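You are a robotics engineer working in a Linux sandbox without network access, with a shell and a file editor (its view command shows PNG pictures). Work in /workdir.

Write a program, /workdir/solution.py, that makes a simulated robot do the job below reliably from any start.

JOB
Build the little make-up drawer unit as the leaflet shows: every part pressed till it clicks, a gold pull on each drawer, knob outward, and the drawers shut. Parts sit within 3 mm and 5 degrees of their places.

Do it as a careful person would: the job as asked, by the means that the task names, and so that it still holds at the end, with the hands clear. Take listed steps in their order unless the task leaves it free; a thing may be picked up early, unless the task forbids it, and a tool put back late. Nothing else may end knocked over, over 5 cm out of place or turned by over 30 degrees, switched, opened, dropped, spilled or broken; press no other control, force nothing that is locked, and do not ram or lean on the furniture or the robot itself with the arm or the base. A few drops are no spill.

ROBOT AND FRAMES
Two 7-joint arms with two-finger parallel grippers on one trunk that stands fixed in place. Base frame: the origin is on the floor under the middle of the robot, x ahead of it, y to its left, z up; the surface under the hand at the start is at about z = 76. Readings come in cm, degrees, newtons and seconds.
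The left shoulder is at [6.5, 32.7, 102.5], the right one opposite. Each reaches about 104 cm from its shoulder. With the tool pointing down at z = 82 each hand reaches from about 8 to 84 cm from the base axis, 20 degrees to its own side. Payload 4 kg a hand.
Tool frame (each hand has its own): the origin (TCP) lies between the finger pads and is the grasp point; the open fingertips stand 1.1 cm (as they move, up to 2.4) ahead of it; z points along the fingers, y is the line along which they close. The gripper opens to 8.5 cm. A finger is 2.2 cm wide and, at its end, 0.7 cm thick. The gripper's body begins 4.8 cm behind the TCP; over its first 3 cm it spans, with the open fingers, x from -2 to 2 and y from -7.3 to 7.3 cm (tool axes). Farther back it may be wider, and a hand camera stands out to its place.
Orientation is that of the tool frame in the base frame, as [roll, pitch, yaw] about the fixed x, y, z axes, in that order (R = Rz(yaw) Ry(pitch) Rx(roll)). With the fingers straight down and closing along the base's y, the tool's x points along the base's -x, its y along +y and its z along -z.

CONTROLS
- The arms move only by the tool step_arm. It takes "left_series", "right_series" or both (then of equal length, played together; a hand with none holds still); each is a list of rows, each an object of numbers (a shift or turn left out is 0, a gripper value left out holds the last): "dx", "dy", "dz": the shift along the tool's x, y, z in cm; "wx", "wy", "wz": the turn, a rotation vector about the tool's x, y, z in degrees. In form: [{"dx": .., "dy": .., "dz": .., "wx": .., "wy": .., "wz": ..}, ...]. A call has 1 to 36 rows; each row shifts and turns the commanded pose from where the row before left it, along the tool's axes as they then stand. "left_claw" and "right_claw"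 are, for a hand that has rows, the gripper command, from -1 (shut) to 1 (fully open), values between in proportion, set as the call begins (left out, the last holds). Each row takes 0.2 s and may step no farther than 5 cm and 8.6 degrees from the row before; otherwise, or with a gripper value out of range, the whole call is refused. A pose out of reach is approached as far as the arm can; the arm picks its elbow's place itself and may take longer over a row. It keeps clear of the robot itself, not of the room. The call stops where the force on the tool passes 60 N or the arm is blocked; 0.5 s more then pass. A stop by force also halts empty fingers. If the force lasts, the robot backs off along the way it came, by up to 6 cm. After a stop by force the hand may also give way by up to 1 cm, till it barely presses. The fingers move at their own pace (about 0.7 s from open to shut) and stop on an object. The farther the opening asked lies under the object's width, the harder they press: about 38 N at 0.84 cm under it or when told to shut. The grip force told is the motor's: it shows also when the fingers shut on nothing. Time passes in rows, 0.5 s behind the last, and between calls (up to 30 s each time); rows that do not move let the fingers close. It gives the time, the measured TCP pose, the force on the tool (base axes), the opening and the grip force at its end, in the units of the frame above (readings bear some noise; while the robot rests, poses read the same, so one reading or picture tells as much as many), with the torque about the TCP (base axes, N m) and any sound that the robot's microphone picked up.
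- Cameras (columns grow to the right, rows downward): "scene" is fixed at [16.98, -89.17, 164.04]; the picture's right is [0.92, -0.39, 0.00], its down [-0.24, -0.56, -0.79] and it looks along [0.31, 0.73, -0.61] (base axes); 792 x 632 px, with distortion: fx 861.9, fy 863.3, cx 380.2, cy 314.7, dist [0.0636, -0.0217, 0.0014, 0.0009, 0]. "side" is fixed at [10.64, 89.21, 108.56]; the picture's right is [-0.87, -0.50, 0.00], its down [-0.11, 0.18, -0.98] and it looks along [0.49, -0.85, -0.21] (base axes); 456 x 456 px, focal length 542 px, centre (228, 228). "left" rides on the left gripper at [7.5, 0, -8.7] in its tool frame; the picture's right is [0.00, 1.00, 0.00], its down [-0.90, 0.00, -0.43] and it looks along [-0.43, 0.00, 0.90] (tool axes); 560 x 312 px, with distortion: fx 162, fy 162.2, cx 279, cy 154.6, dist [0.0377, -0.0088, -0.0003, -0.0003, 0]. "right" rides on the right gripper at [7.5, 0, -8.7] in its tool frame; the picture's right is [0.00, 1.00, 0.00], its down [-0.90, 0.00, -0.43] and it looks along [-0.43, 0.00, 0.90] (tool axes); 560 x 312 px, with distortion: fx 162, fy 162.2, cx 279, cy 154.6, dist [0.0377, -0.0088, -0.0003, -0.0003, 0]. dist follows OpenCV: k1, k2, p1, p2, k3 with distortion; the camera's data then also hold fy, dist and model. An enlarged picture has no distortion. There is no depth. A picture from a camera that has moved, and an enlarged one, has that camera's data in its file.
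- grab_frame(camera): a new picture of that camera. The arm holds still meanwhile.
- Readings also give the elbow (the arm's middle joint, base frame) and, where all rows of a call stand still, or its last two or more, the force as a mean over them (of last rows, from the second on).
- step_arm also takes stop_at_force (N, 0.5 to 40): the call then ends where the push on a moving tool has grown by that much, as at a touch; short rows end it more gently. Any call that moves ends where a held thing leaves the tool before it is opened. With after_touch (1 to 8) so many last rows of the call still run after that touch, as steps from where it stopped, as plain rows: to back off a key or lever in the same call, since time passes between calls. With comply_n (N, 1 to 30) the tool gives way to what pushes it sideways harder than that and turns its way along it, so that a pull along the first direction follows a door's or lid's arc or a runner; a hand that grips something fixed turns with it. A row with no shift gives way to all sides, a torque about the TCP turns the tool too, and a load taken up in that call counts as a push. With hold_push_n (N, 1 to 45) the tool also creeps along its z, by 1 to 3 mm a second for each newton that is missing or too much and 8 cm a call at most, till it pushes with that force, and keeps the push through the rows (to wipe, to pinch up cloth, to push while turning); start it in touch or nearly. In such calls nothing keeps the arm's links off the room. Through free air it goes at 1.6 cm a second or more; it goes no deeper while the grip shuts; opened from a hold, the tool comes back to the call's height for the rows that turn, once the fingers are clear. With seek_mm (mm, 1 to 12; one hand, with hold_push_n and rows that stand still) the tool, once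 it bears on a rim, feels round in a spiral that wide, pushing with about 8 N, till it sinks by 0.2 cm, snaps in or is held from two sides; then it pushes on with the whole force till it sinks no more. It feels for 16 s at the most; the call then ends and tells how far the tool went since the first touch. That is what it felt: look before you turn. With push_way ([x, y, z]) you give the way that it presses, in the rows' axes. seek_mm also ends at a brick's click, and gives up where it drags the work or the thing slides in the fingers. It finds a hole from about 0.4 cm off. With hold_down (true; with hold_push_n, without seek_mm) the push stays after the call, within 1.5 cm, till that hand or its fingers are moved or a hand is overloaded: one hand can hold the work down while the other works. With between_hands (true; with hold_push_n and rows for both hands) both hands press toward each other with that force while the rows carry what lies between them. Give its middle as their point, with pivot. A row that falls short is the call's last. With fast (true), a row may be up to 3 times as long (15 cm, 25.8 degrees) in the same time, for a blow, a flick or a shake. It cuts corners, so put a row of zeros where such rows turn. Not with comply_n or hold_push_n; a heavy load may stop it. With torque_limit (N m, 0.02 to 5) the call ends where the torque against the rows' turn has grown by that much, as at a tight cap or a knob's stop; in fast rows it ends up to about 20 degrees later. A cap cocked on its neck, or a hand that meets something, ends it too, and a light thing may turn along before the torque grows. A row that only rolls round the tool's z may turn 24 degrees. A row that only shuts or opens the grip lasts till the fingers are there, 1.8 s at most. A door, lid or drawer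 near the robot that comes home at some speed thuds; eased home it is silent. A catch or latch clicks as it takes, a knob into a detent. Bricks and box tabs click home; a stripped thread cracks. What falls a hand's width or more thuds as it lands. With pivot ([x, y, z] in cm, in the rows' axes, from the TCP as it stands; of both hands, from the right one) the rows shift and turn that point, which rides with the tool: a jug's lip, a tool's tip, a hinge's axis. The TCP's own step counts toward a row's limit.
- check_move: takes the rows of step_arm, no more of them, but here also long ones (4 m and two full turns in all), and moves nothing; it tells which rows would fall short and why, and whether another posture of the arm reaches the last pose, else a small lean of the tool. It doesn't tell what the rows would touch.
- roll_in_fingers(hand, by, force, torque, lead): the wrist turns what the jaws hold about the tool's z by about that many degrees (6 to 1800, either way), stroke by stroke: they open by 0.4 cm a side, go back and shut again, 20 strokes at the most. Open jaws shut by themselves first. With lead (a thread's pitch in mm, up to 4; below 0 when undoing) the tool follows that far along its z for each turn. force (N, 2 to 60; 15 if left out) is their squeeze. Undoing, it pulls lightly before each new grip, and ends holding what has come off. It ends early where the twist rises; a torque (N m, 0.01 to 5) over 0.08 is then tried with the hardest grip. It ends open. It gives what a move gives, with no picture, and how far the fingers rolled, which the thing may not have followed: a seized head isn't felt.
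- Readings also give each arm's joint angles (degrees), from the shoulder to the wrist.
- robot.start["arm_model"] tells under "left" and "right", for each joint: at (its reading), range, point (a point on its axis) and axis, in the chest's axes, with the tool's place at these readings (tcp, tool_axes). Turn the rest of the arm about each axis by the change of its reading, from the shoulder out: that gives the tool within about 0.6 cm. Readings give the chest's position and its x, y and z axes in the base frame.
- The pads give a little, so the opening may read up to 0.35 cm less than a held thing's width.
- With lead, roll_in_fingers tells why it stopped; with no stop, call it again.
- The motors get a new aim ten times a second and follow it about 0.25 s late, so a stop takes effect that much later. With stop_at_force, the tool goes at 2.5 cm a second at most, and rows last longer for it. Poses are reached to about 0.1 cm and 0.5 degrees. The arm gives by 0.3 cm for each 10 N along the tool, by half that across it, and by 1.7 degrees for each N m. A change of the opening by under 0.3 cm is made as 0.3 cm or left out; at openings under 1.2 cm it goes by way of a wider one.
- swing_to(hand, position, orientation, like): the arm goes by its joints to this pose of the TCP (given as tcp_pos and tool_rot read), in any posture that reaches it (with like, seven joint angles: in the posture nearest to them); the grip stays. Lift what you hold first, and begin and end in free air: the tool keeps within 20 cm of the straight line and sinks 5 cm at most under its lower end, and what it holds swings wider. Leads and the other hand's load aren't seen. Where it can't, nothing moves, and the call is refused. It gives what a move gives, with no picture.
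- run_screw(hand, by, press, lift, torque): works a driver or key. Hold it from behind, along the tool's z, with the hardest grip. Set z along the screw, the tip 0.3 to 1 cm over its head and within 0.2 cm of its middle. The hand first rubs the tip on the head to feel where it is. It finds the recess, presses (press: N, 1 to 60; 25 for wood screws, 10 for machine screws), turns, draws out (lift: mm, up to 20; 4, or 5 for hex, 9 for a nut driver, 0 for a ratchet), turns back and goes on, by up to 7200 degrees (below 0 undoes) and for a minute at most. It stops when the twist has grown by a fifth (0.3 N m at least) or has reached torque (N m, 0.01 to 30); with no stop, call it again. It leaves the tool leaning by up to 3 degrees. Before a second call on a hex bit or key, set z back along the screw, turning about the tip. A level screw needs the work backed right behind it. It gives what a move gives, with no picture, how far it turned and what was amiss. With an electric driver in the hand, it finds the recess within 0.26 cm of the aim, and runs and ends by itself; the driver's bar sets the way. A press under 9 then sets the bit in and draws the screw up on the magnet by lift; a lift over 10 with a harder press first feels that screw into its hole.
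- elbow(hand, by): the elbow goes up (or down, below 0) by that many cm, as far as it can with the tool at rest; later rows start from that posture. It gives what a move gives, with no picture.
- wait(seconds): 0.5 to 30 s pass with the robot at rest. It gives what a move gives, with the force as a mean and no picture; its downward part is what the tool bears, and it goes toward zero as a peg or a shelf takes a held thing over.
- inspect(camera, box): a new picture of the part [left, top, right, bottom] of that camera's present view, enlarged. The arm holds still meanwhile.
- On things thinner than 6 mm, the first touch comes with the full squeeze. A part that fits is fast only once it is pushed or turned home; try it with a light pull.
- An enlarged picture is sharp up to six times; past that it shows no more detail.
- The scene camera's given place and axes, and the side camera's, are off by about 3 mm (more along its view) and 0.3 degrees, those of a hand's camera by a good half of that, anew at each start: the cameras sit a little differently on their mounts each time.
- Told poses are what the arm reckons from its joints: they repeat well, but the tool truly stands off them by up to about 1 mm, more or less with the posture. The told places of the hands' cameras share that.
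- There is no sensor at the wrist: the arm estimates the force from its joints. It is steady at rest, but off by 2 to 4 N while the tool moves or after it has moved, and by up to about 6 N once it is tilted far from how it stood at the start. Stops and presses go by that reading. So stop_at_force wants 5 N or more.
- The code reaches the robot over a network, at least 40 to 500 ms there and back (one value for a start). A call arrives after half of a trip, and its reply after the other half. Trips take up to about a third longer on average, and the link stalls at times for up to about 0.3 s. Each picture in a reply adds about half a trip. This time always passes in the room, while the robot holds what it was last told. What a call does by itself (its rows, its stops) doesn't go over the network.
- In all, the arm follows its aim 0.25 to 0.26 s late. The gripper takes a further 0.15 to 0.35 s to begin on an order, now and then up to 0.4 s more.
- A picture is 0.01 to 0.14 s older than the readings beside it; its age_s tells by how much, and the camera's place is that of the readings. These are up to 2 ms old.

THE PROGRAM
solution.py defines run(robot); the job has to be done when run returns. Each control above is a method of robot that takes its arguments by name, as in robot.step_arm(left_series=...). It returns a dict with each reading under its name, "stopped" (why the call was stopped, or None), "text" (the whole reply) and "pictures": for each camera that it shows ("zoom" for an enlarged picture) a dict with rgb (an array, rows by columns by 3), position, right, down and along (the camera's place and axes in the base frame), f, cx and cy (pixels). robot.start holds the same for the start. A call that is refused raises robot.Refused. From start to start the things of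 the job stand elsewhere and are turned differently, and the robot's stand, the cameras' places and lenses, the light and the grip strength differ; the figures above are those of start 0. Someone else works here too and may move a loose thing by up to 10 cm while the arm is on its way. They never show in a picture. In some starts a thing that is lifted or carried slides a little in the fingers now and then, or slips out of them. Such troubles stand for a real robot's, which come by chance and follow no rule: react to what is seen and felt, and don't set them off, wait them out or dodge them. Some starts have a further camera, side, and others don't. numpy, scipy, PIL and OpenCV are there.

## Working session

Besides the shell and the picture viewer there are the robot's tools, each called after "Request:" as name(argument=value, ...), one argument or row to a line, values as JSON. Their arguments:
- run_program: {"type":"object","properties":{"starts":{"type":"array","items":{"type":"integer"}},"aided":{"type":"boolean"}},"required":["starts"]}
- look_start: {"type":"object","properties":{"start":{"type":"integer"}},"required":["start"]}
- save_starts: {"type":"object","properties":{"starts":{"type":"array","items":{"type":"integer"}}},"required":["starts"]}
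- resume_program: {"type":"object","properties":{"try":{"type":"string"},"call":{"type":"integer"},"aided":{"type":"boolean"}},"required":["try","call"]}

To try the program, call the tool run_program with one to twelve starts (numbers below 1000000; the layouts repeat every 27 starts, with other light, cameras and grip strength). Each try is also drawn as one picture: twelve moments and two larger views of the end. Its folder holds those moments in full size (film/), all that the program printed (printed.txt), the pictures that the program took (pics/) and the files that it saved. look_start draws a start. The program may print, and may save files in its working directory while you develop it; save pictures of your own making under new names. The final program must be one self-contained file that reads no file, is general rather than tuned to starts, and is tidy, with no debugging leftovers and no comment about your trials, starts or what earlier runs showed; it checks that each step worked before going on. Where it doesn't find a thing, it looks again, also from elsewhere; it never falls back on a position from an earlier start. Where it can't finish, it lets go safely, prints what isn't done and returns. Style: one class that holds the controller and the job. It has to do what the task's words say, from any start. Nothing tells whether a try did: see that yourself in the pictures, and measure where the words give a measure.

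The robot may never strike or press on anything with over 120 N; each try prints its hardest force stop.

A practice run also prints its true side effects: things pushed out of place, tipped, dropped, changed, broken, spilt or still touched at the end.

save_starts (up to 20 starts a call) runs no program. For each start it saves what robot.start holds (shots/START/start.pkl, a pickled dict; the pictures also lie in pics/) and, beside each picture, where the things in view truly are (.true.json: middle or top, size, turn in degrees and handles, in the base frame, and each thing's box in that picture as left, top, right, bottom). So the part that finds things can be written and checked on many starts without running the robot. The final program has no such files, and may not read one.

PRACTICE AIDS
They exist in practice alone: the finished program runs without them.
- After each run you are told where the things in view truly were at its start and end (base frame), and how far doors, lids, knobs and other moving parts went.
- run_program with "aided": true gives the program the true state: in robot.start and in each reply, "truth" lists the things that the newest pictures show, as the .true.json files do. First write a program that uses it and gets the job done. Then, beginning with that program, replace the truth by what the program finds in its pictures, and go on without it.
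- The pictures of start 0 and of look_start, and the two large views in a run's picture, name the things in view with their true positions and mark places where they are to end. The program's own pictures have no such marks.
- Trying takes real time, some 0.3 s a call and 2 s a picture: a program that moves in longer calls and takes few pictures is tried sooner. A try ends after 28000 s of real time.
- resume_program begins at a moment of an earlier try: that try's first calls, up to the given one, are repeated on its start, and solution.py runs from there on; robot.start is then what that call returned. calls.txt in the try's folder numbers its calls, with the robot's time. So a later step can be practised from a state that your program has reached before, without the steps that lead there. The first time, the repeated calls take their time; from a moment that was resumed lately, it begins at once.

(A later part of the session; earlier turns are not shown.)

```bash
cd /workdir; sed -n 118,500p /tmp/lay.txt | grep -v -E "panel|leaflet|divider" | cut -c1-90 | sed 's/\[2.4, 2.2, 1.6\]//; s/\[10.8, 9.4, 3.0\]//; s/\[14.0, 11.2, ...\]//'
```

```text
== start 8 ['scene', 'right', 'left', 'side'] [48.01, 25.44, 106.39] [49.35, -22.78, 103.7
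    cream plinth [62.6, -2.0, 77.7]  -90.0 0
    cream top tray [51.1, -21.5, 79.5]  -90.0 0
    drawer kit board [56.5, -2.0, 77.2] [80.0, 25.0, 2.5] -90.0 0
    gold drawer pull [46.4, 24.6, 77.7]  166.0 0
    gold drawer pull [46.8, 19.7, 77.7]  -147.0 0
    gold drawer pull [52.5, 30.2, 77.7]  -177.0 0
    pink drawer [47.1, -0.3, 78.4]  -108.0 0
    pink drawer [61.0, 19.1, 78.4]  -95.0 0
    pink drawer [62.5, 33.3, 78.4]  -56.0 0
== start 9 ['scene', 'right', 'left', 'side'] [43.78, 14.05, 105.82] [30.84, -57.03, 111.5
    cream top tray [59.7, -27.8, 79.5]  18.0 0
    drawer kit board [66.5, -7.0, 77.2] [80.0, 25.0, 2.5] -90.0 0
    gold drawer pull [54.2, 27.0, 77.7]  153.0 0
    gold drawer pull [55.4, -0.2, 77.7]  -32.0 0
    gold drawer pull [59.6, 32.1, 77.7]  88.0 0
    pink drawer [56.8, 17.6, 78.4]  -96.0 0
    pink drawer [72.9, 10.5, 78.4]  -90.0 0
    pink drawer [75.0, 26.6, 78.4]  -123.0 0
== start 10 ['scene', 'right', 'left', 'side'] [46.29, 28.49, 109.33] [43.85, -13.71, 104.
    cream plinth [67.6, -2.0, 77.7]  -90.0 0
    cream top tray [56.1, -21.5, 79.5]  -90.0 0
    drawer kit board [61.5, -2.0, 77.2] [80.0, 25.0, 2.5] -90.0 0
    gold drawer pull [51.6, 34.4, 77.7]  -7.0 0
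    gold drawer pull [57.1, 5.4, 77.7]  137.0 0
    gold drawer pull [60.1, 30.0, 77.7]  -21.0 0
    pink drawer [53.4, 18.9, 78.4]  -169.0 0
    pink drawer [67.9, 15.5, 78.4]  -90.0 0
    pink drawer [69.8, 37.0, 78.4]  -16.0 0
== start 11 ['scene', 'right', 'left', 'side'] [43.06, 16.24, 105.93] [51.07, -18.58, 100.
    cream plinth [67.6, -2.0, 77.7]  -90.0 0
    cream top tray [58.9, -20.8, 79.5]  -94.0 0
    drawer kit board [61.5, -2.0, 77.2] [80.0, 25.0, 2.5] -90.0 0
    gold drawer pull [47.8, -2.3, 77.3]  -18.0 33
    gold drawer pull [50.1, 27.9, 77.7]  -8.0 0
    gold drawer pull [67.5, 39.6, 77.2]  29.0 90
    pink drawer [51.9, 18.2, 78.4]  86.0 0
    pink drawer [58.3, 31.7, 78.4]  101.0 0
    pink drawer [67.9, 15.5, 78.4]  -90.0 0
== start 12 ['scene', 'right', 'left', 'side'] [46.8, 27.64, 106.05] [52.89, -12.24, 102.2
    cream plinth [67.6, 8.0, 77.7]  -90.0 0
    cream top tray [55.4, -15.9, 79.5]  -95.0 0
    drawer kit board [61.5, 8.0, 77.2] [80.0, 25.0, 2.5] -90.0 0
    gold drawer pull [47.1, 29.2, 77.2]  110.0 90
    gold drawer pull [49.5, 38.4, 77.7]  -19.0 0
    gold drawer pull [58.7, 36.5, 77.7]  154.0 0
    pink drawer [53.5, 15.0, 78.4]  177.0 0
    pink drawer [67.9, 25.5, 78.4]  -90.0 0
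    pink drawer [68.9, 42.8, 78.4]  93.0 0
== start 13 ['scene', 'right', 'left', 'side'] [47.76, 25.91, 102.23] [45.12, -8.91, 108.7
    cream plinth [62.6, -2.0, 77.7]  -90.0 0
    cream top tray [50.1, -20.4, 79.5]  -146.0 0
    drawer kit board [56.5, -2.0, 77.2] [80.0, 25.0, 2.5] -90.0 0
    gold drawer pull [43.0, -0.9, 77.2]  168.0 29
    gold drawer pull [45.5, 24.9, 77.7]  -26.0 0
    gold drawer pull [49.9, 35.2, 77.7]  -90.0 0
    pink drawer [47.3, 11.5, 78.4]  89.0 0
    pink drawer [60.8, 33.7, 78.4]  -154.0 0
    pink drawer [62.9, 15.5, 78.4]  -90.0 0
== start 14 ['scene', 'right', 'left', 'side'] [43.3, 15.55, 106.51] [47.76, -26.08, 107.1
    cream plinth [67.6, -12.0, 77.7]  -90.0 0
    cream top tray [55.8, -32.2, 79.5]  6.0 0
    drawer kit board [61.5, -12.0, 77.2] [80.0, 25.0, 2.5] -90.0 0
    gold drawer pull [53.9, 28.8, 77.4]  -141.0 28
    gold drawer pull [57.4, 2.9, 77.7]  -49.0 0
    gold drawer pull [58.2, 14.3, 77.7]  114.0 0
    pink drawer [53.5, -8.0, 78.4]  130.0 0
    pink drawer [67.9, 20.0, 78.4]  -90.0 0
    pink drawer [68.2, 4.1, 78.4]  84.0 0
== start 15 ['scene', 'right', 'left', 'side'] [41.23, 20.31, 111.02] [51.65, -16.83, 102.
    cream plinth [67.6, -2.0, 77.7]  -90.0 0
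    cream top tray [56.5, -22.6, 79.5]  3.0 0
    drawer kit board [61.5, -2.0, 77.2] [80.0, 25.0, 2.5] -90.0 0
    gold drawer pull [48.2, 27.8, 77.3]  69.0 32
    gold drawer pull [52.5, 5.1, 77.7]  66.0 0
    gold drawer pull [54.6, -0.1, 77.7]  65.0 0
    pink drawer [55.1, 15.5, 78.4]  -90.0 0
    pink drawer [62.0, 36.5, 78.4]  -77.0 0
    pink drawer [67.9, 15.5, 78.4]  -90.0 0
== start 16 ['scene', 'right', 'left', 'side'] [49.11, 23.22, 106.91] [43.06, -16.08, 105.
    cream plinth [67.6, -12.0, 77.7]  -90.0 0
    cream top tray [53.6, -14.6, 79.5]  -179.0 0
    drawer kit board [61.5, -12.0, 77.2] [80.0, 25.0, 2.5] -90.0 0
    gold drawer pull [47.0, 14.3, 77.1]  90.0 90
    gold drawer pull [52.0, 25.1, 77.7]  -20.0 0
    gold drawer pull [56.6, 11.3, 77.7]  12.0 0
    pink drawer [52.9, 0.4, 78.4]  172.0 0
    pink drawer [66.5, 21.9, 78.4]  43.0 0
    pink drawer [67.9, 5.5, 78.4]  -90.0 0
== start 17 ['scene', 'right', 'left', 'side'] [51.37, 17.81, 100.88] [49.11, -23.42, 104.
    cream plinth [67.6, -12.0, 77.7]  -90.0 0
    cream top tray [59.3, -29.1, 79.5]  175.0 0
    drawer kit board [61.5, -12.0, 77.2] [80.0, 25.0, 2.5] -90.0 0
    gold drawer pull [49.3, 28.6, 77.5]  42.0 38
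    gold drawer pull [54.7, 26.4, 77.7]  -143.0 0
    gold drawer pull [68.0, 14.9, 77.7]  -138.0 0
    pink drawer [55.4, -13.2, 78.4]  -83.0 0
    pink drawer [62.0, 2.6, 78.4]  -13.0 0
    pink drawer [67.9, 24.2, 78.4]  22.0 0
== start 18 ['scene', 'right', 'left', 'side'] [39.62, 23.45, 110.65] [42.76, -16.9, 107.2
    cream plinth [62.6, -2.0, 77.7]  -90.0 0
    cream top tray [52.3, -19.0, 79.5]  170.0 0
    drawer kit board [56.5, -2.0, 77.2] [80.0, 25.0, 2.5] -90.0 0
    gold drawer pull [48.7, 26.2, 77.7]  171.0 0
    gold drawer pull [51.2, 38.9, 77.4]  -60.0 47
    gold drawer pull [52.7, 17.3, 77.7]  -46.0 0
    pink drawer [48.4, 1.9, 78.4]  -59.0 0
    pink drawer [62.2, 33.2, 78.4]  -54.0 0
    pink drawer [62.9, 15.5, 78.4]  -90.0 0
== start 19 ['scene', 'right', 'left', 'side'] [49.75, 21.69, 103.16] [47.97, -25.62, 102.
    cream plinth [67.6, -7.0, 77.7]  -90.0 0
    cream top tray [56.1, -26.5, 79.5]  -90.0 0
    drawer kit board [61.5, -7.0, 77.2] [80.0, 25.0, 2.5] -90.0 0
    gold drawer pull [51.4, 18.7, 77.7]  -92.0 0
    gold drawer pull [52.8, -11.9, 77.7]  4.0 0
    gold drawer pull [57.0, -3.5, 77.7]  -161.0 0
    pink drawer [55.1, 10.5, 78.4]  -90.0 0
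    pink drawer [66.3, 30.5, 78.4]  -156.0 0
    pink drawer [67.9, 10.5, 78.4]  -90.0 0
== start 20 ['scene', 'right', 'left', 'side'] [41.74, 19.26, 107.04] [42.68, -62.73, 103.
    cream top tray [61.1, -21.5, 79.5]  -90.0 0
    gold drawer pull [54.5, 32.0, 77.7]  49.0 0
    gold drawer pull [61.6, 25.2, 77.7]  -114.0 0
    gold drawer pull [65.2, 35.2, 77.7]  -52.0 0
    pink drawer [58.5, 10.6, 78.4]  -15.0 0
    pink drawer [72.9, 15.5, 78.4]  -90.0 0
    pink drawer [72.9, 30.0, 78.4]  -90.0 0
== start 21 ['scene', 'right', 'left', 'side'] [45.39, 29.92, 103.04] [45.1, -8.99, 105.99
    cream plinth [72.6, 3.0, 77.7]  -90.0 0
    cream top tray [61.1, -16.5, 79.5]  -90.0 0
    drawer kit board [66.5, 3.0, 77.2] [80.0, 25.0, 2.5] -90.0 0
    gold drawer pull [56.7, 39.2, 77.7]  -157.0 0
    gold drawer pull [57.6, 5.6, 77.7]  56.0 0
    gold drawer pull [62.0, 40.7, 77.7]  -85.0 0
    pink drawer [57.1, 21.9, 78.4]  -83.0 0
    pink drawer [70.5, 35.7, 78.4]  86.0 0
    pink drawer [72.9, 20.5, 78.4]  -90.0 0
== start 22 ['scene', 'right', 'left', 'side'] [44.06, 13.24, 105.27] [48.93, -23.68, 105.
    cream plinth [72.6, -7.0, 77.7]  -90.0 0
    cream top tray [62.2, -25.4, 79.5]  67.0 0
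    drawer kit board [66.5, -7.0, 77.2] [80.0, 25.0, 2.5] -90.0 0
    gold drawer pull [61.4, 1.0, 77.7]  30.0 0
    gold drawer pull [61.7, -7.7, 77.7]  -44.0 0
    gold drawer pull [61.9, 26.5, 77.7]  0.0 0
    pink drawer [60.1, 10.5, 78.4]  -90.0 0
    pink drawer [71.9, 26.9, 78.4]  157.0 0
    pink drawer [72.9, 10.5, 78.4]  -90.0 0
== start 23 ['scene', 'right', 'left', 'side'] [51.03, 18.65, 103.03] [42.82, -16.84, 107.
    cream plinth [67.6, -7.0, 77.7]  -90.0 0
    cream top tray [57.4, -25.0, 79.5]  -54.0 0
    drawer kit board [61.5, -7.0, 77.2] [80.0, 25.0, 2.5] -90.0 0
    gold drawer pull [50.0, -4.0, 77.7]  -106.0 0
    gold drawer pull [56.4, 19.4, 77.7]  63.0 0
    gold drawer pull [57.4, -8.2, 77.7]  32.0 0
    pink drawer [55.1, 10.5, 78.4]  -90.0 0
    pink drawer [62.7, 28.9, 78.4]  81.0 0
    pink drawer [67.9, 10.5, 78.4]  -90.0 0
== start 24 ['scene', 'right', 'left', 'side'] [49.56, 22.36, 104.06] [29.86, -58.09, 110.
    cream plinth [62.6, -7.0, 77.7]  -90.0 0
    cream top tray [53.9, -21.2, 79.5]  -2.0 0
    drawer kit board [56.5, -7.0, 77.2] [80.0, 25.0, 2.5] -90.0 0
    gold drawer pull [42.2, 16.7, 77.1]  -82.0 90
    gold drawer pull [45.3, 31.7, 77.7]  135.0 0
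    gold drawer pull [48.1, -11.9, 77.7]  30.0 0
    pink drawer [47.6, 0.4, 78.4]  -10.0 0
    pink drawer [61.6, 11.9, 78.4]  -87.0 0
    pink drawer [63.9, 33.0, 78.4]  -108.0 0
== start 25 ['scene', 'right', 'left', 'side'] [43.97, 13.42, 106.2] [28.31, -59.4, 110.95
    cream plinth [67.6, -12.0, 77.7]  -90.0 0
    cream top tray [56.1, -31.5, 79.5]  -90.0 0
    drawer kit board [61.5, -12.0, 77.2] [80.0, 25.0, 2.5] -90.0 0
    gold drawer pull [52.8, 25.9, 77.7]  175.0 0
    gold drawer pull [54.8, 3.6, 77.7]  -144.0 0
    gold drawer pull [69.0, 13.7, 77.7]  178.0 0
    pink drawer [52.4, -6.7, 78.4]  174.0 0
    pink drawer [67.9, 5.5, 78.4]  -90.0 0
    pink drawer [69.1, 25.0, 78.4]  24.0 0
== start 26 ['scene', 'right', 'left', 'side'] [48.41, 24.75, 102.84] [52.25, -14.82, 101.
    cream plinth [72.6, -2.0, 77.7]  -90.0 0
    cream top tray [61.9, -17.4, 79.5]  -170.0 0
    drawer kit board [66.5, -2.0, 77.2] [80.0, 25.0, 2.5] -90.0 0
    gold drawer pull [52.9, 36.3, 77.2]  -87.0 29
    gold drawer pull [55.5, 7.2, 77.7]  -71.0 0
    gold drawer pull [63.3, 5.1, 77.7]  130.0 0
    pink drawer [60.1, 15.5, 78.4]  -90.0 0
    pink drawer [68.4, 31.0, 78.4]  -72.0 0
    pink drawer [72.9, 15.5, 78.4]  -90.0 0
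```

View /workdir/view/m0.png

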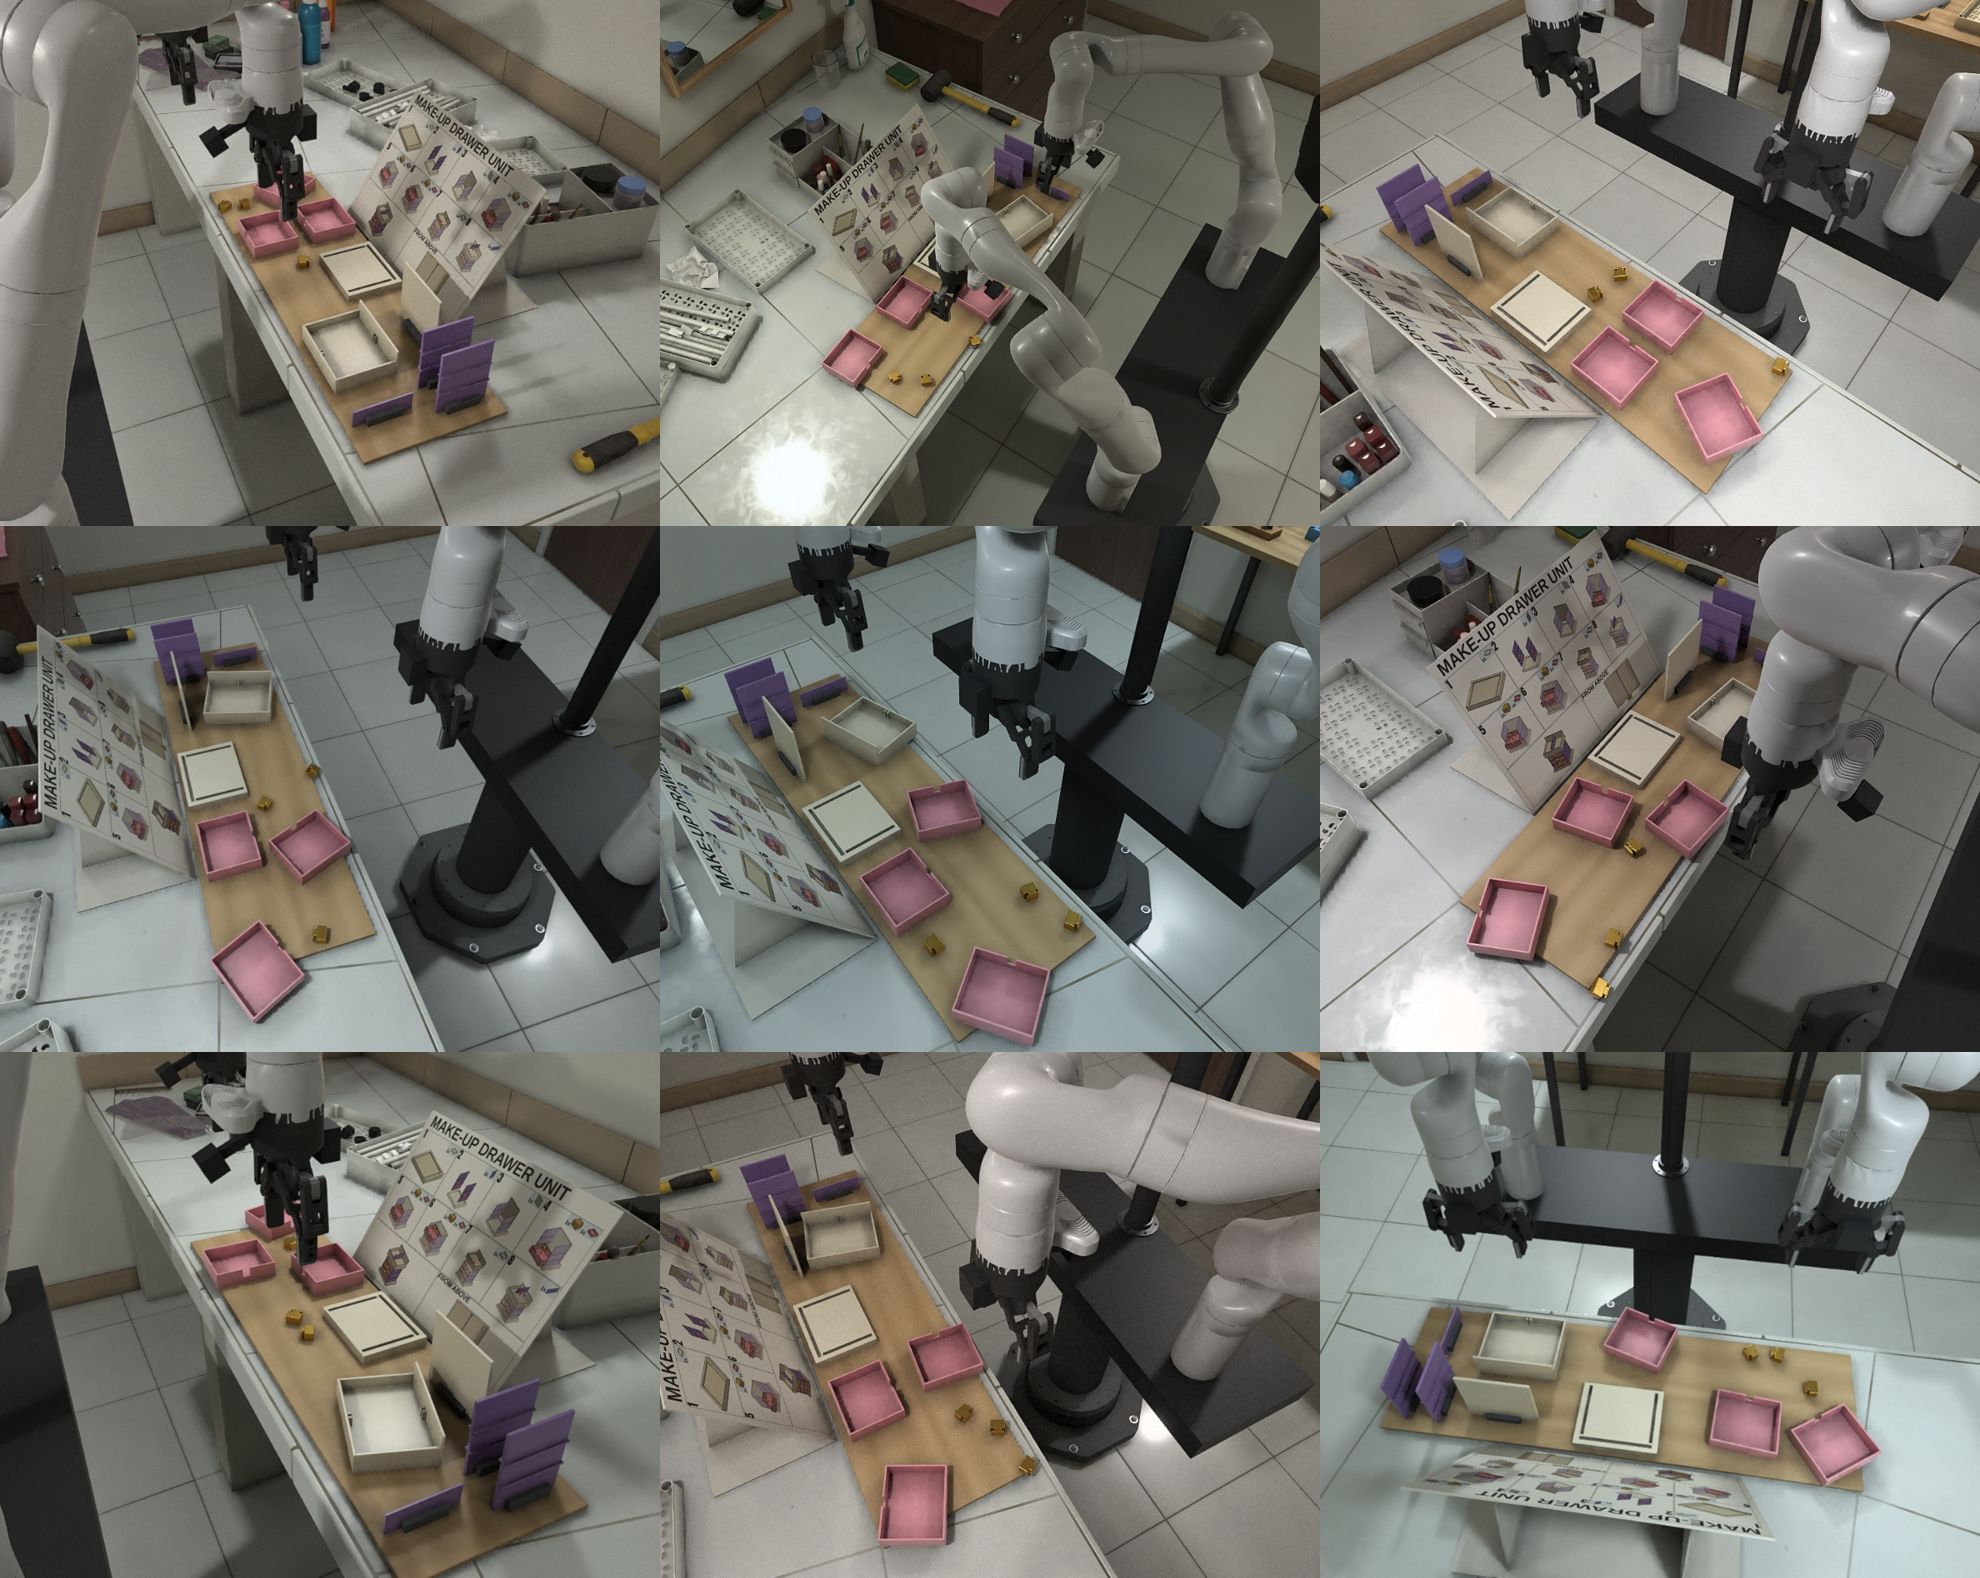

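```bash
cd /workdir; mkdir -p dev; cat > dev/base.py <<'EOF'
import numpy as np, cv2, pickle
from scipy.spatial.transform import Rotation as Rot

def rpy(r): return Rot.from_euler('xyz', r, degrees=True).as_matrix()
def Rz(a): return Rot.from_euler('z', a, degrees=True).as_matrix()
def Ry(a): return Rot.from_euler('y', a, degrees=True).as_matrix()
def Rx(a): return Rot.from_euler('x', a, degrees=True).as_matrix()
DOWN = np.diag([-1., 1., -1.])

class B:
    def __init__(s, robot):
        s.robot = robot; s.r = robot.start; s.n = 0
    def pose(s, h):
        return np.array(s.r[h+'_tcp_pos'], float), rpy(s.r[h+'_tool_rot'])
    def rows(s, p0, R0, p1, R1, step=4.5, ang=8.0):
        rv = Rot.from_matrix(R0.T @ R1).as_rotvec(degrees=True)
        n = int(max(1, np.ceil(np.linalg.norm(p1-p0)/step), np.ceil(np.linalg.norm(rv)/ang)))
        out = []
        for i in range(n):
            R = R0 @ Rot.from_rotvec(rv*i/n, degrees=True).as_matrix()
            d = R.T @ (p1-p0)/n
            out.append(dict(zip(('dx','dy','dz','wx','wy','wz'), map(float, [*d, *(rv/n)]))))
        return out
    def go(s, h, p, R=None, step=4.5, claw=None, **kw):
        p0, R0 = s.pose(h)
        R = R0 if R is None else R
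        rows = s.rows(p0, R0, np.array(p, float), R, step)
        for i in range(0, len(rows), 36):
            a = {h+'_series': rows[i:i+36]}
            if claw is not None: a[h+'_claw'] = claw
            s.r = s.robot.step_arm(**a, **kw)
            if s.r['stopped']: break
        return s.r
    def show(s, tag=''):
        print('---', tag); print(s.r['text'])
    def zoom(s, cam, box, name):
        r = s.robot.inspect(camera=cam, box=[float(b) for b in box])
        p = r['pictures']['zoom']
        cv2.imwrite(name+'.png', p['rgb'][..., ::-1])
        pickle.dump(p, open(name+'.pkl', 'wb'))
        return r
    def grab(s, cam, name):
        r = s.robot.grab_frame(camera=cam)
        p = r['pictures'][cam]
        cv2.imwrite(name+'.png', p['rgb'][..., ::-1])
        pickle.dump(p, open(name+'.pkl', 'wb'))
        return r
EOF
cat dev/base.py > solution.py; cat >> solution.py <<'EOF'

def run(robot):
    b = B(robot)
    print(robot.start.get('truth'))
    print([a for a in dir(robot) if not a.startswith('__')])
    r = b.zoom('scene', [420,100,680,400], 'leaf_scene'); print(r['text'], {k:(v.shape if k=='rgb' else v) for k,v in r['pictures']['zoom'].items()}, list(r))
    b.go('left', [45,45,112]); b.show('left away'); print(list(b.r), list(b.r['pictures']))
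    # look at the leaflet
    b.go('right', [60,8,106], DOWN @ Ry(-40)); b.show('right')
    b.grab('right', 'leaf_full')
    r=b.zoom('right', [140,0,420,200], 'leaf_zoom'); print({k:(v.shape if k=='rgb' else v) for k,v in r['pictures']['zoom'].items()})
    r=b.zoom('right', [0,0,560,312], 'leaf_zoom2'); print({k:(v.shape if k=='rgb' else v) for k,v in r['pictures']['zoom'].items()})
    r=b.zoom('right', [250,100,300,130], 'leaf_zoom3'); print({k:(v.shape if k=='rgb' else v) for k,v in r['pictures']['zoom'].items()})
EOF
```

```text
(no output)
```

Request:
run_program(
  starts=[0],
  aided=true,
)

```text
start 0: the program ran to its end; ended at 5 s after 7 calls; force stops 0; side effects: none; picture: runs/003_start0/film.png
truly, at the start (base frame, cm): pink drawer middle [55.1, 25.5, 78.4], turned -90.0 degrees; pink drawer middle [67.9, 25.5, 78.4], turned -90.0 degrees; pink drawer middle [64.8, 41.0, 78.4], turned 30.0 degrees; ribbed side panel middle [67.7, -22.4, 83.0], turned -90.0 degrees; ribbed side panel middle [67.7, -27.9, 83.0], turned -90.0 degrees; plain back panel middle [69.3, -11.5, 83.0], turned -90.0 degrees; cream top tray middle [56.1, -11.5, 79.5], turned -90.0 degrees; divider middle [55.3, -25.5, 78.6], turned -90.0 degrees; gold drawer pull middle [50.3, 40.0, 77.7], turned 37.0 degrees; gold drawer pull middle [58.6, 14.6, 77.7], turned -105.0 degrees; gold drawer pull middle [54.5, 39.0, 77.7], turned 76.0 degrees; drawer kit board middle [61.5, 8.0, 77.2], turned -90.0 degrees; cream plinth middle [67.6, 8.0, 77.7], turned -90.0 degrees
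truly, at the end (base frame, cm): pink drawer middle [55.1, 25.5, 78.4], turned -90.0 degrees; pink drawer middle [67.9, 25.5, 78.4], turned -90.0 degrees; pink drawer middle [64.8, 41.0, 78.4], turned 30.0 degrees; ribbed side panel middle [67.7, -22.4, 83.0], turned -90.0 degrees; ribbed side panel middle [67.7, -27.9, 83.0], turned -90.0 degrees; plain back panel middle [69.3, -11.5, 83.0], turned -90.0 degrees; cream top tray middle [56.1, -11.5, 79.5], turned -90.0 degrees; divider middle [55.3, -25.5, 78.6], turned -90.0 degrees; gold drawer pull middle [50.3, 40.0, 77.7], turned 37.0 degrees; gold drawer pull middle [58.6, 14.6, 77.7], turned -105.0 degrees; gold drawer pull middle [54.5, 39.0, 77.7], turned 76.0 degrees; cream plinth middle [67.6, 8.0, 77.7], turned -90.0 degrees; drawer kit board middle [61.5, 8.0, 77.2], turned -90.0 degrees; drawer kit leaflet middle [84.3, 8.0, 89.3], turned -90.0 degrees; eye pencil middle [96.9, -1.8, 83.5], turned -89.0 degrees
.8, 46.3, 108.6, 151.5]
left_elbow: [19.21, 59.5, 132.51]
right_tcp_pos: [44.89, -10.15, 110.88]
right_tool_rot: [180.0, 0.0, -180.0]
right_ft_force: [0.4, -1.0, 0.5]
right_wrist_torque: [0.22, 0.08, 0.06]
right_width: 8.51
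right_gripper_force: 0.1
right_joint angles: [14.9, 20.8, -23.9, 71.2, 8.3, 89.7, 142.5]
right_elbow: [20.3, -29.81, 141.89]
left joints allow a turn about the tool's z of: [30.0, -360.0]
chest position: [0.01, -0.01, 102.48]
chest axes: [[1.0, 0.0, 0.0], [0.0, 1.0, 0.0], [0.0, 0.0, 1.0]]
['stopped', 'text', 'time', 'left_tcp_pos', 'left_tool_rot', 'left_ft_force', 'left_wrist_torque', 'left_width', 'left_gripper_force', 'left_joint angles', 'left_elbow', 'right_tcp_pos', 'right_tool_rot', 'right_ft_force', 'right_wrist_torque', 'right_width', 'right_gripper_force', 'right_joint angles', 'right_elbow', "left joints allow a turn about the tool's z of", 'chest position', 'chest axes', 'truth', 'pictures'] []
--- right
time: 4.2
left_tcp_pos: [45.03, 44.97, 112.06]
left_tool_rot: [-180.0, 0.1, 180.0]
left_ft_force: [-1.0, 0.6, -0.8]
left_wrist_torque: [-0.25, -0.2, 0.1]
left_width: 8.51
left_gripper_force: 0.0
left_joint angles: [114.5, -45.4, 73.8, 79.6, 46.3, 108.7, 151.6]
left_elbow: [19.21, 59.5, 132.51]
right_tcp_pos: [59.99, 8.07, 106.01]
right_tool_rot: [180.0, 39.6, -179.9]
right_ft_force: [1.0, -2.3, -1.4]
right_wrist_torque: [0.15, -0.08, 0.53]
right_width: 8.51
right_gripper_force: 0.0
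right_joint angles: [42.9, 34.0, -13.0, 70.9, 46.0, 57.5, 108.5]
right_elbow: [23.5, -17.49, 137.39]
right joints allow a turn about the tool's z of: [350.0, -70.0]
chest position: [0.01, -0.0, 102.48]
chest axes: [[1.0, 0.0001, 0.0], [-0.0001, 1.0, 0.0], [0.0, 0.0, 1.0]]
{'position': array([ 48.59,   8.12, 107.79]), 'right': array([-0.0013,  1.    , -0.0037]), 'down': array([0.4149, 0.0039, 0.9099]), 'along': array([ 9.099e-01, -4.000e-04, -4.149e-01]), 'f': 258.3, 'cx': 278.1, 'cy': 239.6, 'age_s': 0.102, 'rgb': (312, 560, 3)}
{'position': array([ 48.61,   8.09, 107.79]), 'right': array([-9.e-04,  1.e+00, -4.e-03]), 'down': array([0.4146, 0.0041, 0.91  ]), 'along': array([ 9.100e-01, -8.000e-04, -4.146e-01]), 'f': 164.5, 'cx': 278.1, 'cy': 154.0, 'age_s': 0.132, 'rgb': (312, 560, 3)}
{'position': array([ 48.62,   8.08, 107.8 ]), 'right': array([-9.0e-04,  1.0e+00, -3.9e-03]), 'down': array([0.4146, 0.004 , 0.91  ]), 'along': array([ 9.100e-01, -8.000e-04, -4.146e-01]), 'f': 1696.1, 'cx': 321.6, 'cy': 568.5, 'age_s': 0.118, 'rgb': (312, 560, 3)}
```

```bash
cd /workdir; ls -R runs/003_start0; head -c 5000 runs/003_start0/printed.txt; cat runs/003_start0/calls.txt
```

```text
runs/003_start0:
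calls.txt
film
film.png
leaf_full.pkl
leaf_full.png
leaf_scene.pkl
leaf_scene.png
leaf_zoom.pkl
leaf_zoom.png
leaf_zoom2.pkl
leaf_zoom2.png
leaf_zoom3.pkl
leaf_zoom3.png
pics
printed.txt
solution.py

runs/003_start0/film:
00_0s.png
01_0s.png
02_0s.png
03_5s.png
04_5s.png
05_5s.png
06_5s.png
07_5s.png
08_5s.png
09_5s.png
10_5s.png
11_5s.png

runs/003_start0/pics:
000_left.json
000_left.png
000_right.json
000_right.png
000_scene.json
000_scene.png
000_side.json
000_side.png
001_zoom.json
001_zoom.png
004_right.json
004_right.png
005_zoom.json
005_zoom.png
006_zoom.json
006_zoom.png
007_zoom.json
007_zoom.png
[{'name': 'pink drawer', 'centre': [55.1, 25.5, 78.4], 'size': [10.8, 9.4, 3.0], 'yaw': -90.0, 'tilt': 0, 'foot_top_z': [76.9, 79.9]}, {'name': 'pink drawer', 'centre': [67.9, 25.5, 78.4], 'size': [10.8, 9.4, 3.0], 'yaw': -90.0, 'tilt': 0, 'foot_top_z': [76.9, 79.9]}, {'name': 'pink drawer', 'centre': [64.8, 41.0, 78.4], 'size': [10.8, 9.4, 3.0], 'yaw': 30.0, 'tilt': 0, 'foot_top_z': [76.9, 79.9]}, {'name': 'ribbed side panel', 'centre': [67.7, -22.4, 83.0], 'size': [1.3, 9.0, 12.2], 'yaw': -90.0, 'tilt': 1, 'foot_top_z': [76.9, 89.1]}, {'name': 'ribbed side panel', 'centre': [67.7, -27.9, 83.0], 'size': [1.3, 9.0, 12.2], 'yaw': -90.0, 'tilt': 1, 'foot_top_z': [76.9, 89.1]}, {'name': 'plain back panel', 'centre': [69.3, -11.5, 83.0], 'size': [12.0, 0.5, 12.2], 'yaw': -90.0, 'tilt': 1, 'foot_top_z': [76.9, 89.1]}, {'name': 'cream top tray', 'centre': [56.1, -11.5, 79.5], 'size': [14.0, 11.2, 5.2], 'yaw': -90.0, 'tilt': 0, 'foot_top_z': [76.9, 82.1]}, {'name': 'divider', 'centre': [55.3, -25.5, 78.6], 'size': [0.3, 10.3, 3.4], 'yaw': -90.0, 'tilt': 0, 'foot_top_z': [76.9, 80.3]}, {'name': 'gold drawer pull', 'centre': [50.3, 40.0, 77.7], 'size': [2.4, 2.2, 1.6], 'yaw': 37.0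, 'tilt': 0, 'foot_top_z': [76.9, 78.5]}, {'name': 'gold drawer pull', 'centre': [58.6, 14.6, 77.7], 'size': [2.4, 2.2, 1.6], 'yaw': -105.0, 'tilt': 0, 'foot_top_z': [76.9, 78.5]}, {'name': 'gold drawer pull', 'centre': [54.5, 39.0, 77.7], 'size': [2.4, 2.2, 1.6], 'yaw': 76.0, 'tilt': 0, 'foot_top_z': [76.9, 78.5]}, {'name': 'drawer kit board', 'centre': [61.5, 8.0, 77.2], 'size': [80.0, 25.0, 2.5], 'yaw': -90.0, 'tilt': 0, 'foot_top_z': [76.0, 78.5]}, {'name': 'cream plinth', 'centre': [67.6, 8.0, 77.7], 'size': [14.0, 11.2, 1.6], 'yaw': -90.0, 'tilt': 0, 'foot_top_z': [76.9, 78.5]}]
['Refused', '_answer', '_n', 'start']
2.12 times; it has an f, cx and cy of its own {'position': array([ 16.98, -89.17, 164.04]), 'right': array([ 0.9214, -0.3887,  0.    ]), 'down': array([-0.2375, -0.5628, -0.7917]), 'along': array([ 0.3078,  0.7295, -0.6109]), 'f': 1824.3, 'cx': 39.3, 'cy': 452.3, 'age_s': 0.113, 'rgb': (632, 792, 3)} ['stopped', 'text', '2.12 times; it has an f, cx and cy of its own', 'truth', 'pictures']
--- left away
time: 2.2
left_tcp_pos: [45.01, 44.91, 111.98]
left_tool_rot: [179.9, 0.1, 180.0]
left_ft_force: [-0.4, 0.0, 0.3]
left_wrist_torque: [0.07, -0.08, 0.09]
left_width: 8.51
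left_gripper_force: 0.2
left_joint angles: [114.5, -45.4, 73.8, 79.8, 46.3, 108.6, 151.5]
left_elbow: [19.21, 59.5, 132.51]
right_tcp_pos: [44.89, -10.15, 110.88]
right_tool_rot: [180.0, 0.0, -180.0]
right_ft_force: [0.4, -1.0, 0.5]
right_wrist_torque: [0.22, 0.08, 0.06]
right_width: 8.51
right_gripper_force: 0.1
right_joint angles: [14.9, 20.8, -23.9, 71.2, 8.3, 89.7, 142.5]
right_elbow: [20.3, -29.81, 141.89]
left joints allow a turn about the tool's z of: [30.0, -360.0]
chest position: [0.01, -0.01, 102.48]
chest axes: [[1.0, 0.0, 0.0], [0.0, 1.0, 0.0], [0.0, 0.0, 1.0]]
['stopped', 'text', 'time', 'left_tcp_pos', 'left_tool_rot', 'left_ft_force', 'left_wrist_torque', 'left_width', 'left_gripper_force', 'left_joint angles', 'left_elbow', 'right_tcp_pos', 'right_tool_rot', 'right_ft_force', 'right_wrist_torque', 'right_width', 'right_gripper_force', 'right_joint angles', 'right_elbow', "left joints allow a turn about the tool's z of", 'chest position', 'chest axes', 'truth', 'pictures'] []
--- right
time: 4.2
left_tcp_pos: [45.03, 44.97, 112.06]
left_tool_rot: [-180.0, 0.1, 180.0]
left_ft_force: [-1.0, 0.6, -0.8]
left_wrist_torque: [-0.25, -0.2, 0.1]
left_width: 8.51
left_gripper_force: 0.0
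left_joint angles: [114.5, -45.4, 73.8, 79.6, 46.3, 108.7, 151.6]
left_elbow: [19.21, 59.5, 132.51]
right_tcp_pos: [59.99, 8.07, 106.01]
right_tool_rot: [180.0, 39.6, -179.9]
right_ft_force: [1.0, -2.3, -1.4]
right_wrist_torque: [0.15, -0.08, 0.53]
right_width: 8.51
right_gripper_force: 0.0
right_joint angles: [42.9, 34.0, -13.0, 70.9, 46.0, 57.5, 108.5]
right_elbow: [23.5, -17.49, 137.39]
right joints allow a turn about the tool's z of: [350.0, -70.0]
chest position: [0.01, -0.0, 102.48]
chest axes: [[1.0, 0.0001, 0.0], [-0.0001, 1.0, 0.0], [0.0, 0.0, 1.0]]
{'position': array([ 48.59,   8.12, 107.79]), 'right': array([-0.0013,  1.    , -0.0037]), 'down': array([0.4149, 0.0039, 0.9099]), 'along': array([ 9.099e-01, -4.000e-04, -4.149e-01]), 'f': 258.3, 'cx': 278.1, 'cy': 239.6, 'age_s': 0.102, 'rgb': (312, 560, 3)}
{'position': array([ 48.61,   8.09, 107.79]), 'right': array([-9.e-04,  1.e+00, -4.e-03]), 'down': array([0.4146, 0.0041, 0.91  ]), 'along': array([ 9.100e-01, -8.000e-04, -4.146e-01]), 'f': 164.5, 'cx': 278.1, 'cy': 154.0, 'age_s': 0.132, 'rgb': (312, 560, 3)}
{'position': array([ 48.62,   8.08, 107.8 ]), 'right': array([-9.0e-04,  1.0e+00, -3.9e-03]), 'down': array([0.4146, 0.004 , 0.91  ]), 'along': array([ 9.100e-01, -8.000e-04, -4.146e-01]), 'f': 1696.1, 'cx': 321.6, 'cy': 568.5, 'age_s': 0.118, 'rgb': (312, 560, 3)}
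1 0.1 s inspect
2 2.2 s step_arm
3 4.2 s step_arm
4 4.4 s grab_frame
5 4.6 s inspect
6 4.8 s inspect
7 5.0 s inspect
```

View /workdir/runs/003_start0/film.png

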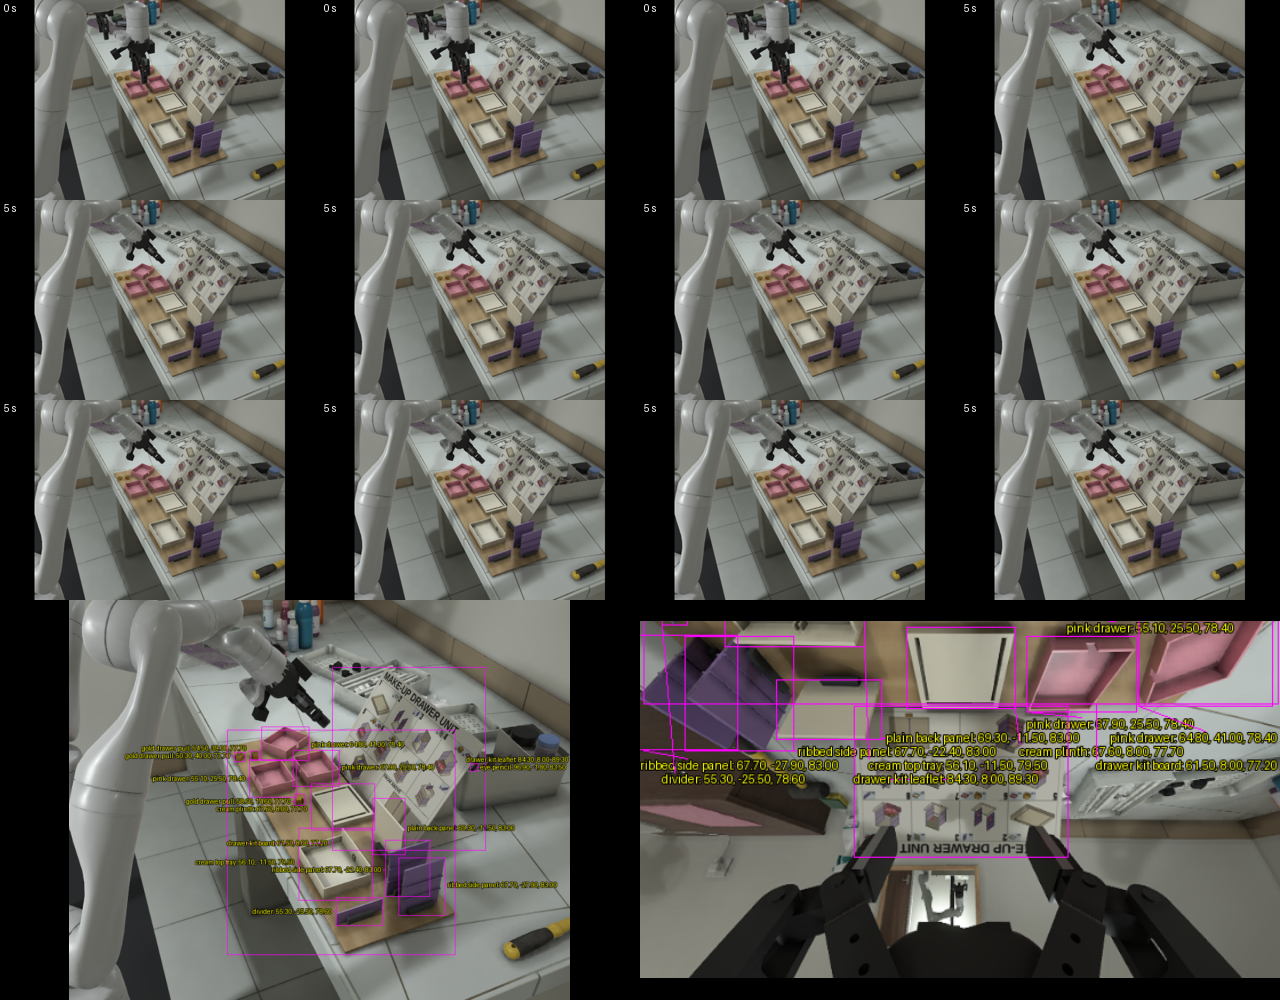

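```bash
cd /workdir; cat >> dev/base.py <<'EOF'

def project(p, X):
    X = np.atleast_2d(X) - p['position']
    x = X @ p['right'] / (X @ p['along']); y = X @ p['down'] / (X @ p['along'])
    if 'dist' in p:
        k1,k2,p1,p2,k3 = p['dist']; r2 = x*x+y*y; k = 1+k1*r2+k2*r2*r2+k3*r2**3
        x, y = x*k+2*p1*x*y+p2*(r2+2*x*x), y*k+p1*(r2+2*y*y)+2*p2*x*y
    return np.c_[p['f']*x+p['cx'], p.get('fy',p['f'])*y+p['cy']]

def mosaic(b, cam, box, name, zoom=6.0, rot=True):
    W,H = (560,312) if cam in ('left','right') else (792,632) if cam=='scene' else (456,456)
    tw, th = W/zoom, H/zoom
    nx = int(np.ceil((box[2]-box[0])/(tw*0.92))); ny = int(np.ceil((box[3]-box[1])/(th*0.92)))
    ps = []
    for j in range(ny):
        for i in range(nx):
            cx = box[0]+(i+.5)*(box[2]-box[0])/nx; cy = box[1]+(j+.5)*(box[3]-box[1])/ny
            bx = [max(0,cx-tw/2), max(0,cy-th/2), min(W,cx+tw/2), min(H,cy+th/2)]
            ps.append(b.robot.inspect(camera=cam, box=[float(v) for v in bx])['pictures']['zoom'])
    f = float(np.median([p['f'] for p in ps]))
    lo = np.min([[-p['cx']/p['f'], -p['cy']/p['f']] for p in ps], 0); hi = np.max([[(W-p['cx'])/p['f'], (H-p['cy'])/p['f']] for p in ps], 0)
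    w,h = ((hi-lo)*f).astype(int); out = np.zeros((h,w,3), np.uint8)
    for p in ps:
        k = f/p['f']; M = np.array([[k,0,-p['cx']*k-lo[0]*f],[0,k,-p['cy']*k-lo[1]*f]])
        im = cv2.warpAffine(p['rgb'], M, (w,h)); m = cv2.warpAffine(np.full((H,W),255,np.uint8), M, (w,h))==255
        out[m] = im[m]
    q = dict(ps[-1]); q.update(rgb=out, f=f, cx=-lo[0]*f, cy=-lo[1]*f)
    pickle.dump(q, open(name+'.pkl','wb'))
    cv2.imwrite(name+'.png', out[::-1,::-1,::-1] if rot else out[...,::-1])
    return q

CAMP = np.array([7.5,0,-8.7]); CAMA = np.array([-0.43,0,0.903])
def view(b, h, target, R, dist, name, half, zoom=6.0, off=12):
    """camera looks at target from dist; 'off' degrees above the optical axis (away from the fingers)"""
    a = Ry(off) @ CAMA
    p = np.array(target) - dist*(R@a) - R@CAMP
    print(name, 'tcp', p.round(1))
    b.go(h, p, R); b.robot.wait(seconds=0.5)
    r = b.grab(h, name+'_full'); P = r['pictures'][h]
    u = project(P, np.array(target,float))[0]; k = P['f']/dist
    mosaic(b, h, [u[0]-half[0]*k, max(0,u[1]-half[1]*k), u[0]+half[0]*k, u[1]+half[1]*k], name, zoom)
EOF
cat dev/base.py > solution.py; cat >> solution.py <<'EOF'

def run(robot):
    b = B(robot)
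    b.go('left', [45,50,112])
    b.go('right', [60,8,106], DOWN @ Ry(-40)); robot.wait(seconds=1)
    mosaic(b,'right',[180,70,380,210],'leaflet')
    view(b,'right',[67.6,8,78.3], DOWN, 20, 'plinth', (8,7), zoom=5)
    view(b,'right',[67.6,8,78.3], DOWN@Ry(-25), 20, 'plinth2', (8,6), zoom=5)
    b.go('right', [50,0,100], DOWN)
    view(b,'right',[56.1,-11.5,79.5], DOWN, 22, 'tray', (8,7), zoom=5)
    b.go('right', [50,-10,100], DOWN)
    b.go('right', [45,-10,110], DOWN)
    view(b,'left',[55.1,25.5,78.4], DOWN, 19, 'drawer', (7,6), zoom=5)
    view(b,'left',[55.1,25.5,78.4], DOWN@Ry(-30), 19, 'drawer2', (7,6), zoom=5)
    b.go('left', [50,30,95], DOWN)
    view(b,'left',[52.4,39.5,77.7], DOWN, 15, 'pulls', (3,4.5), zoom=6)
EOF
```

```text
(no output)
```

Request:
run_program(
  starts=[0],
  aided=true,
)

```text
start 0: the program ran to its end; ended at 40 s after 57 calls; force stops 0; side effects: none; picture: runs/004_start0/film.png
truly, at the start (base frame, cm): pink drawer middle [55.1, 25.5, 78.4], turned -90.0 degrees; pink drawer middle [67.9, 25.5, 78.4], turned -90.0 degrees; pink drawer middle [64.8, 41.0, 78.4], turned 30.0 degrees; ribbed side panel middle [67.7, -22.4, 83.0], turned -90.0 degrees; ribbed side panel middle [67.7, -27.9, 83.0], turned -90.0 degrees; plain back panel middle [69.3, -11.5, 83.0], turned -90.0 degrees; cream top tray middle [56.1, -11.5, 79.5], turned -90.0 degrees; divider middle [55.3, -25.5, 78.6], turned -90.0 degrees; gold drawer pull middle [50.3, 40.0, 77.7], turned 37.0 degrees; gold drawer pull middle [58.6, 14.6, 77.7], turned -105.0 degrees; gold drawer pull middle [54.5, 39.0, 77.7], turned 76.0 degrees; drawer kit board middle [61.5, 8.0, 77.2], turned -90.0 degrees; cream plinth middle [67.6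, 8.0, 77.7], turned -90.0 degrees
truly, at the end (base frame, cm): pink drawer middle [55.1, 25.5, 78.4], turned -90.0 degrees; pink drawer middle [67.9, 25.5, 78.4], turned -90.0 degrees; pink drawer middle [64.8, 41.0, 78.4], turned 30.0 degrees; ribbed side panel middle [67.7, -22.4, 83.0], turned -90.0 degrees; ribbed side panel middle [67.7, -27.9, 83.0], turned -90.0 degrees; plain back panel middle [69.3, -11.5, 83.0], turned -90.0 degrees; cream top tray middle [56.1, -11.5, 79.5], turned -90.0 degrees; divider middle [55.3, -25.5, 78.6], turned -90.0 degrees; gold drawer pull middle [50.3, 40.0, 77.7], turned 37.0 degrees; gold drawer pull middle [58.6, 14.6, 77.7], turned -105.0 degrees; gold drawer pull middle [54.5, 39.0, 77.7], turned 76.0 degrees; drawer kit board middle [61.5, 8.0, 77.2], turned -90.0 degrees; cream plinth middle [67.6, 8.0, 77.7], turned -90.0 degrees; drawer kit leaflet middle [84.3, 8.0, 89.3], turned -90.0 degrees; side hook middle [97.4, 57.5, 81.5], turned 108.0 degrees
plinth tcp [70.4  8.  89.1]
plinth2 tcp [65.6  8.  89.2]
tray tcp [ 58.5 -11.5  92.2]
drawer tcp [58.2 25.5 88.2]
drawer2 tcp [52.9 25.5 88.4]
pulls tcp [56.4 39.5 83.6]
```

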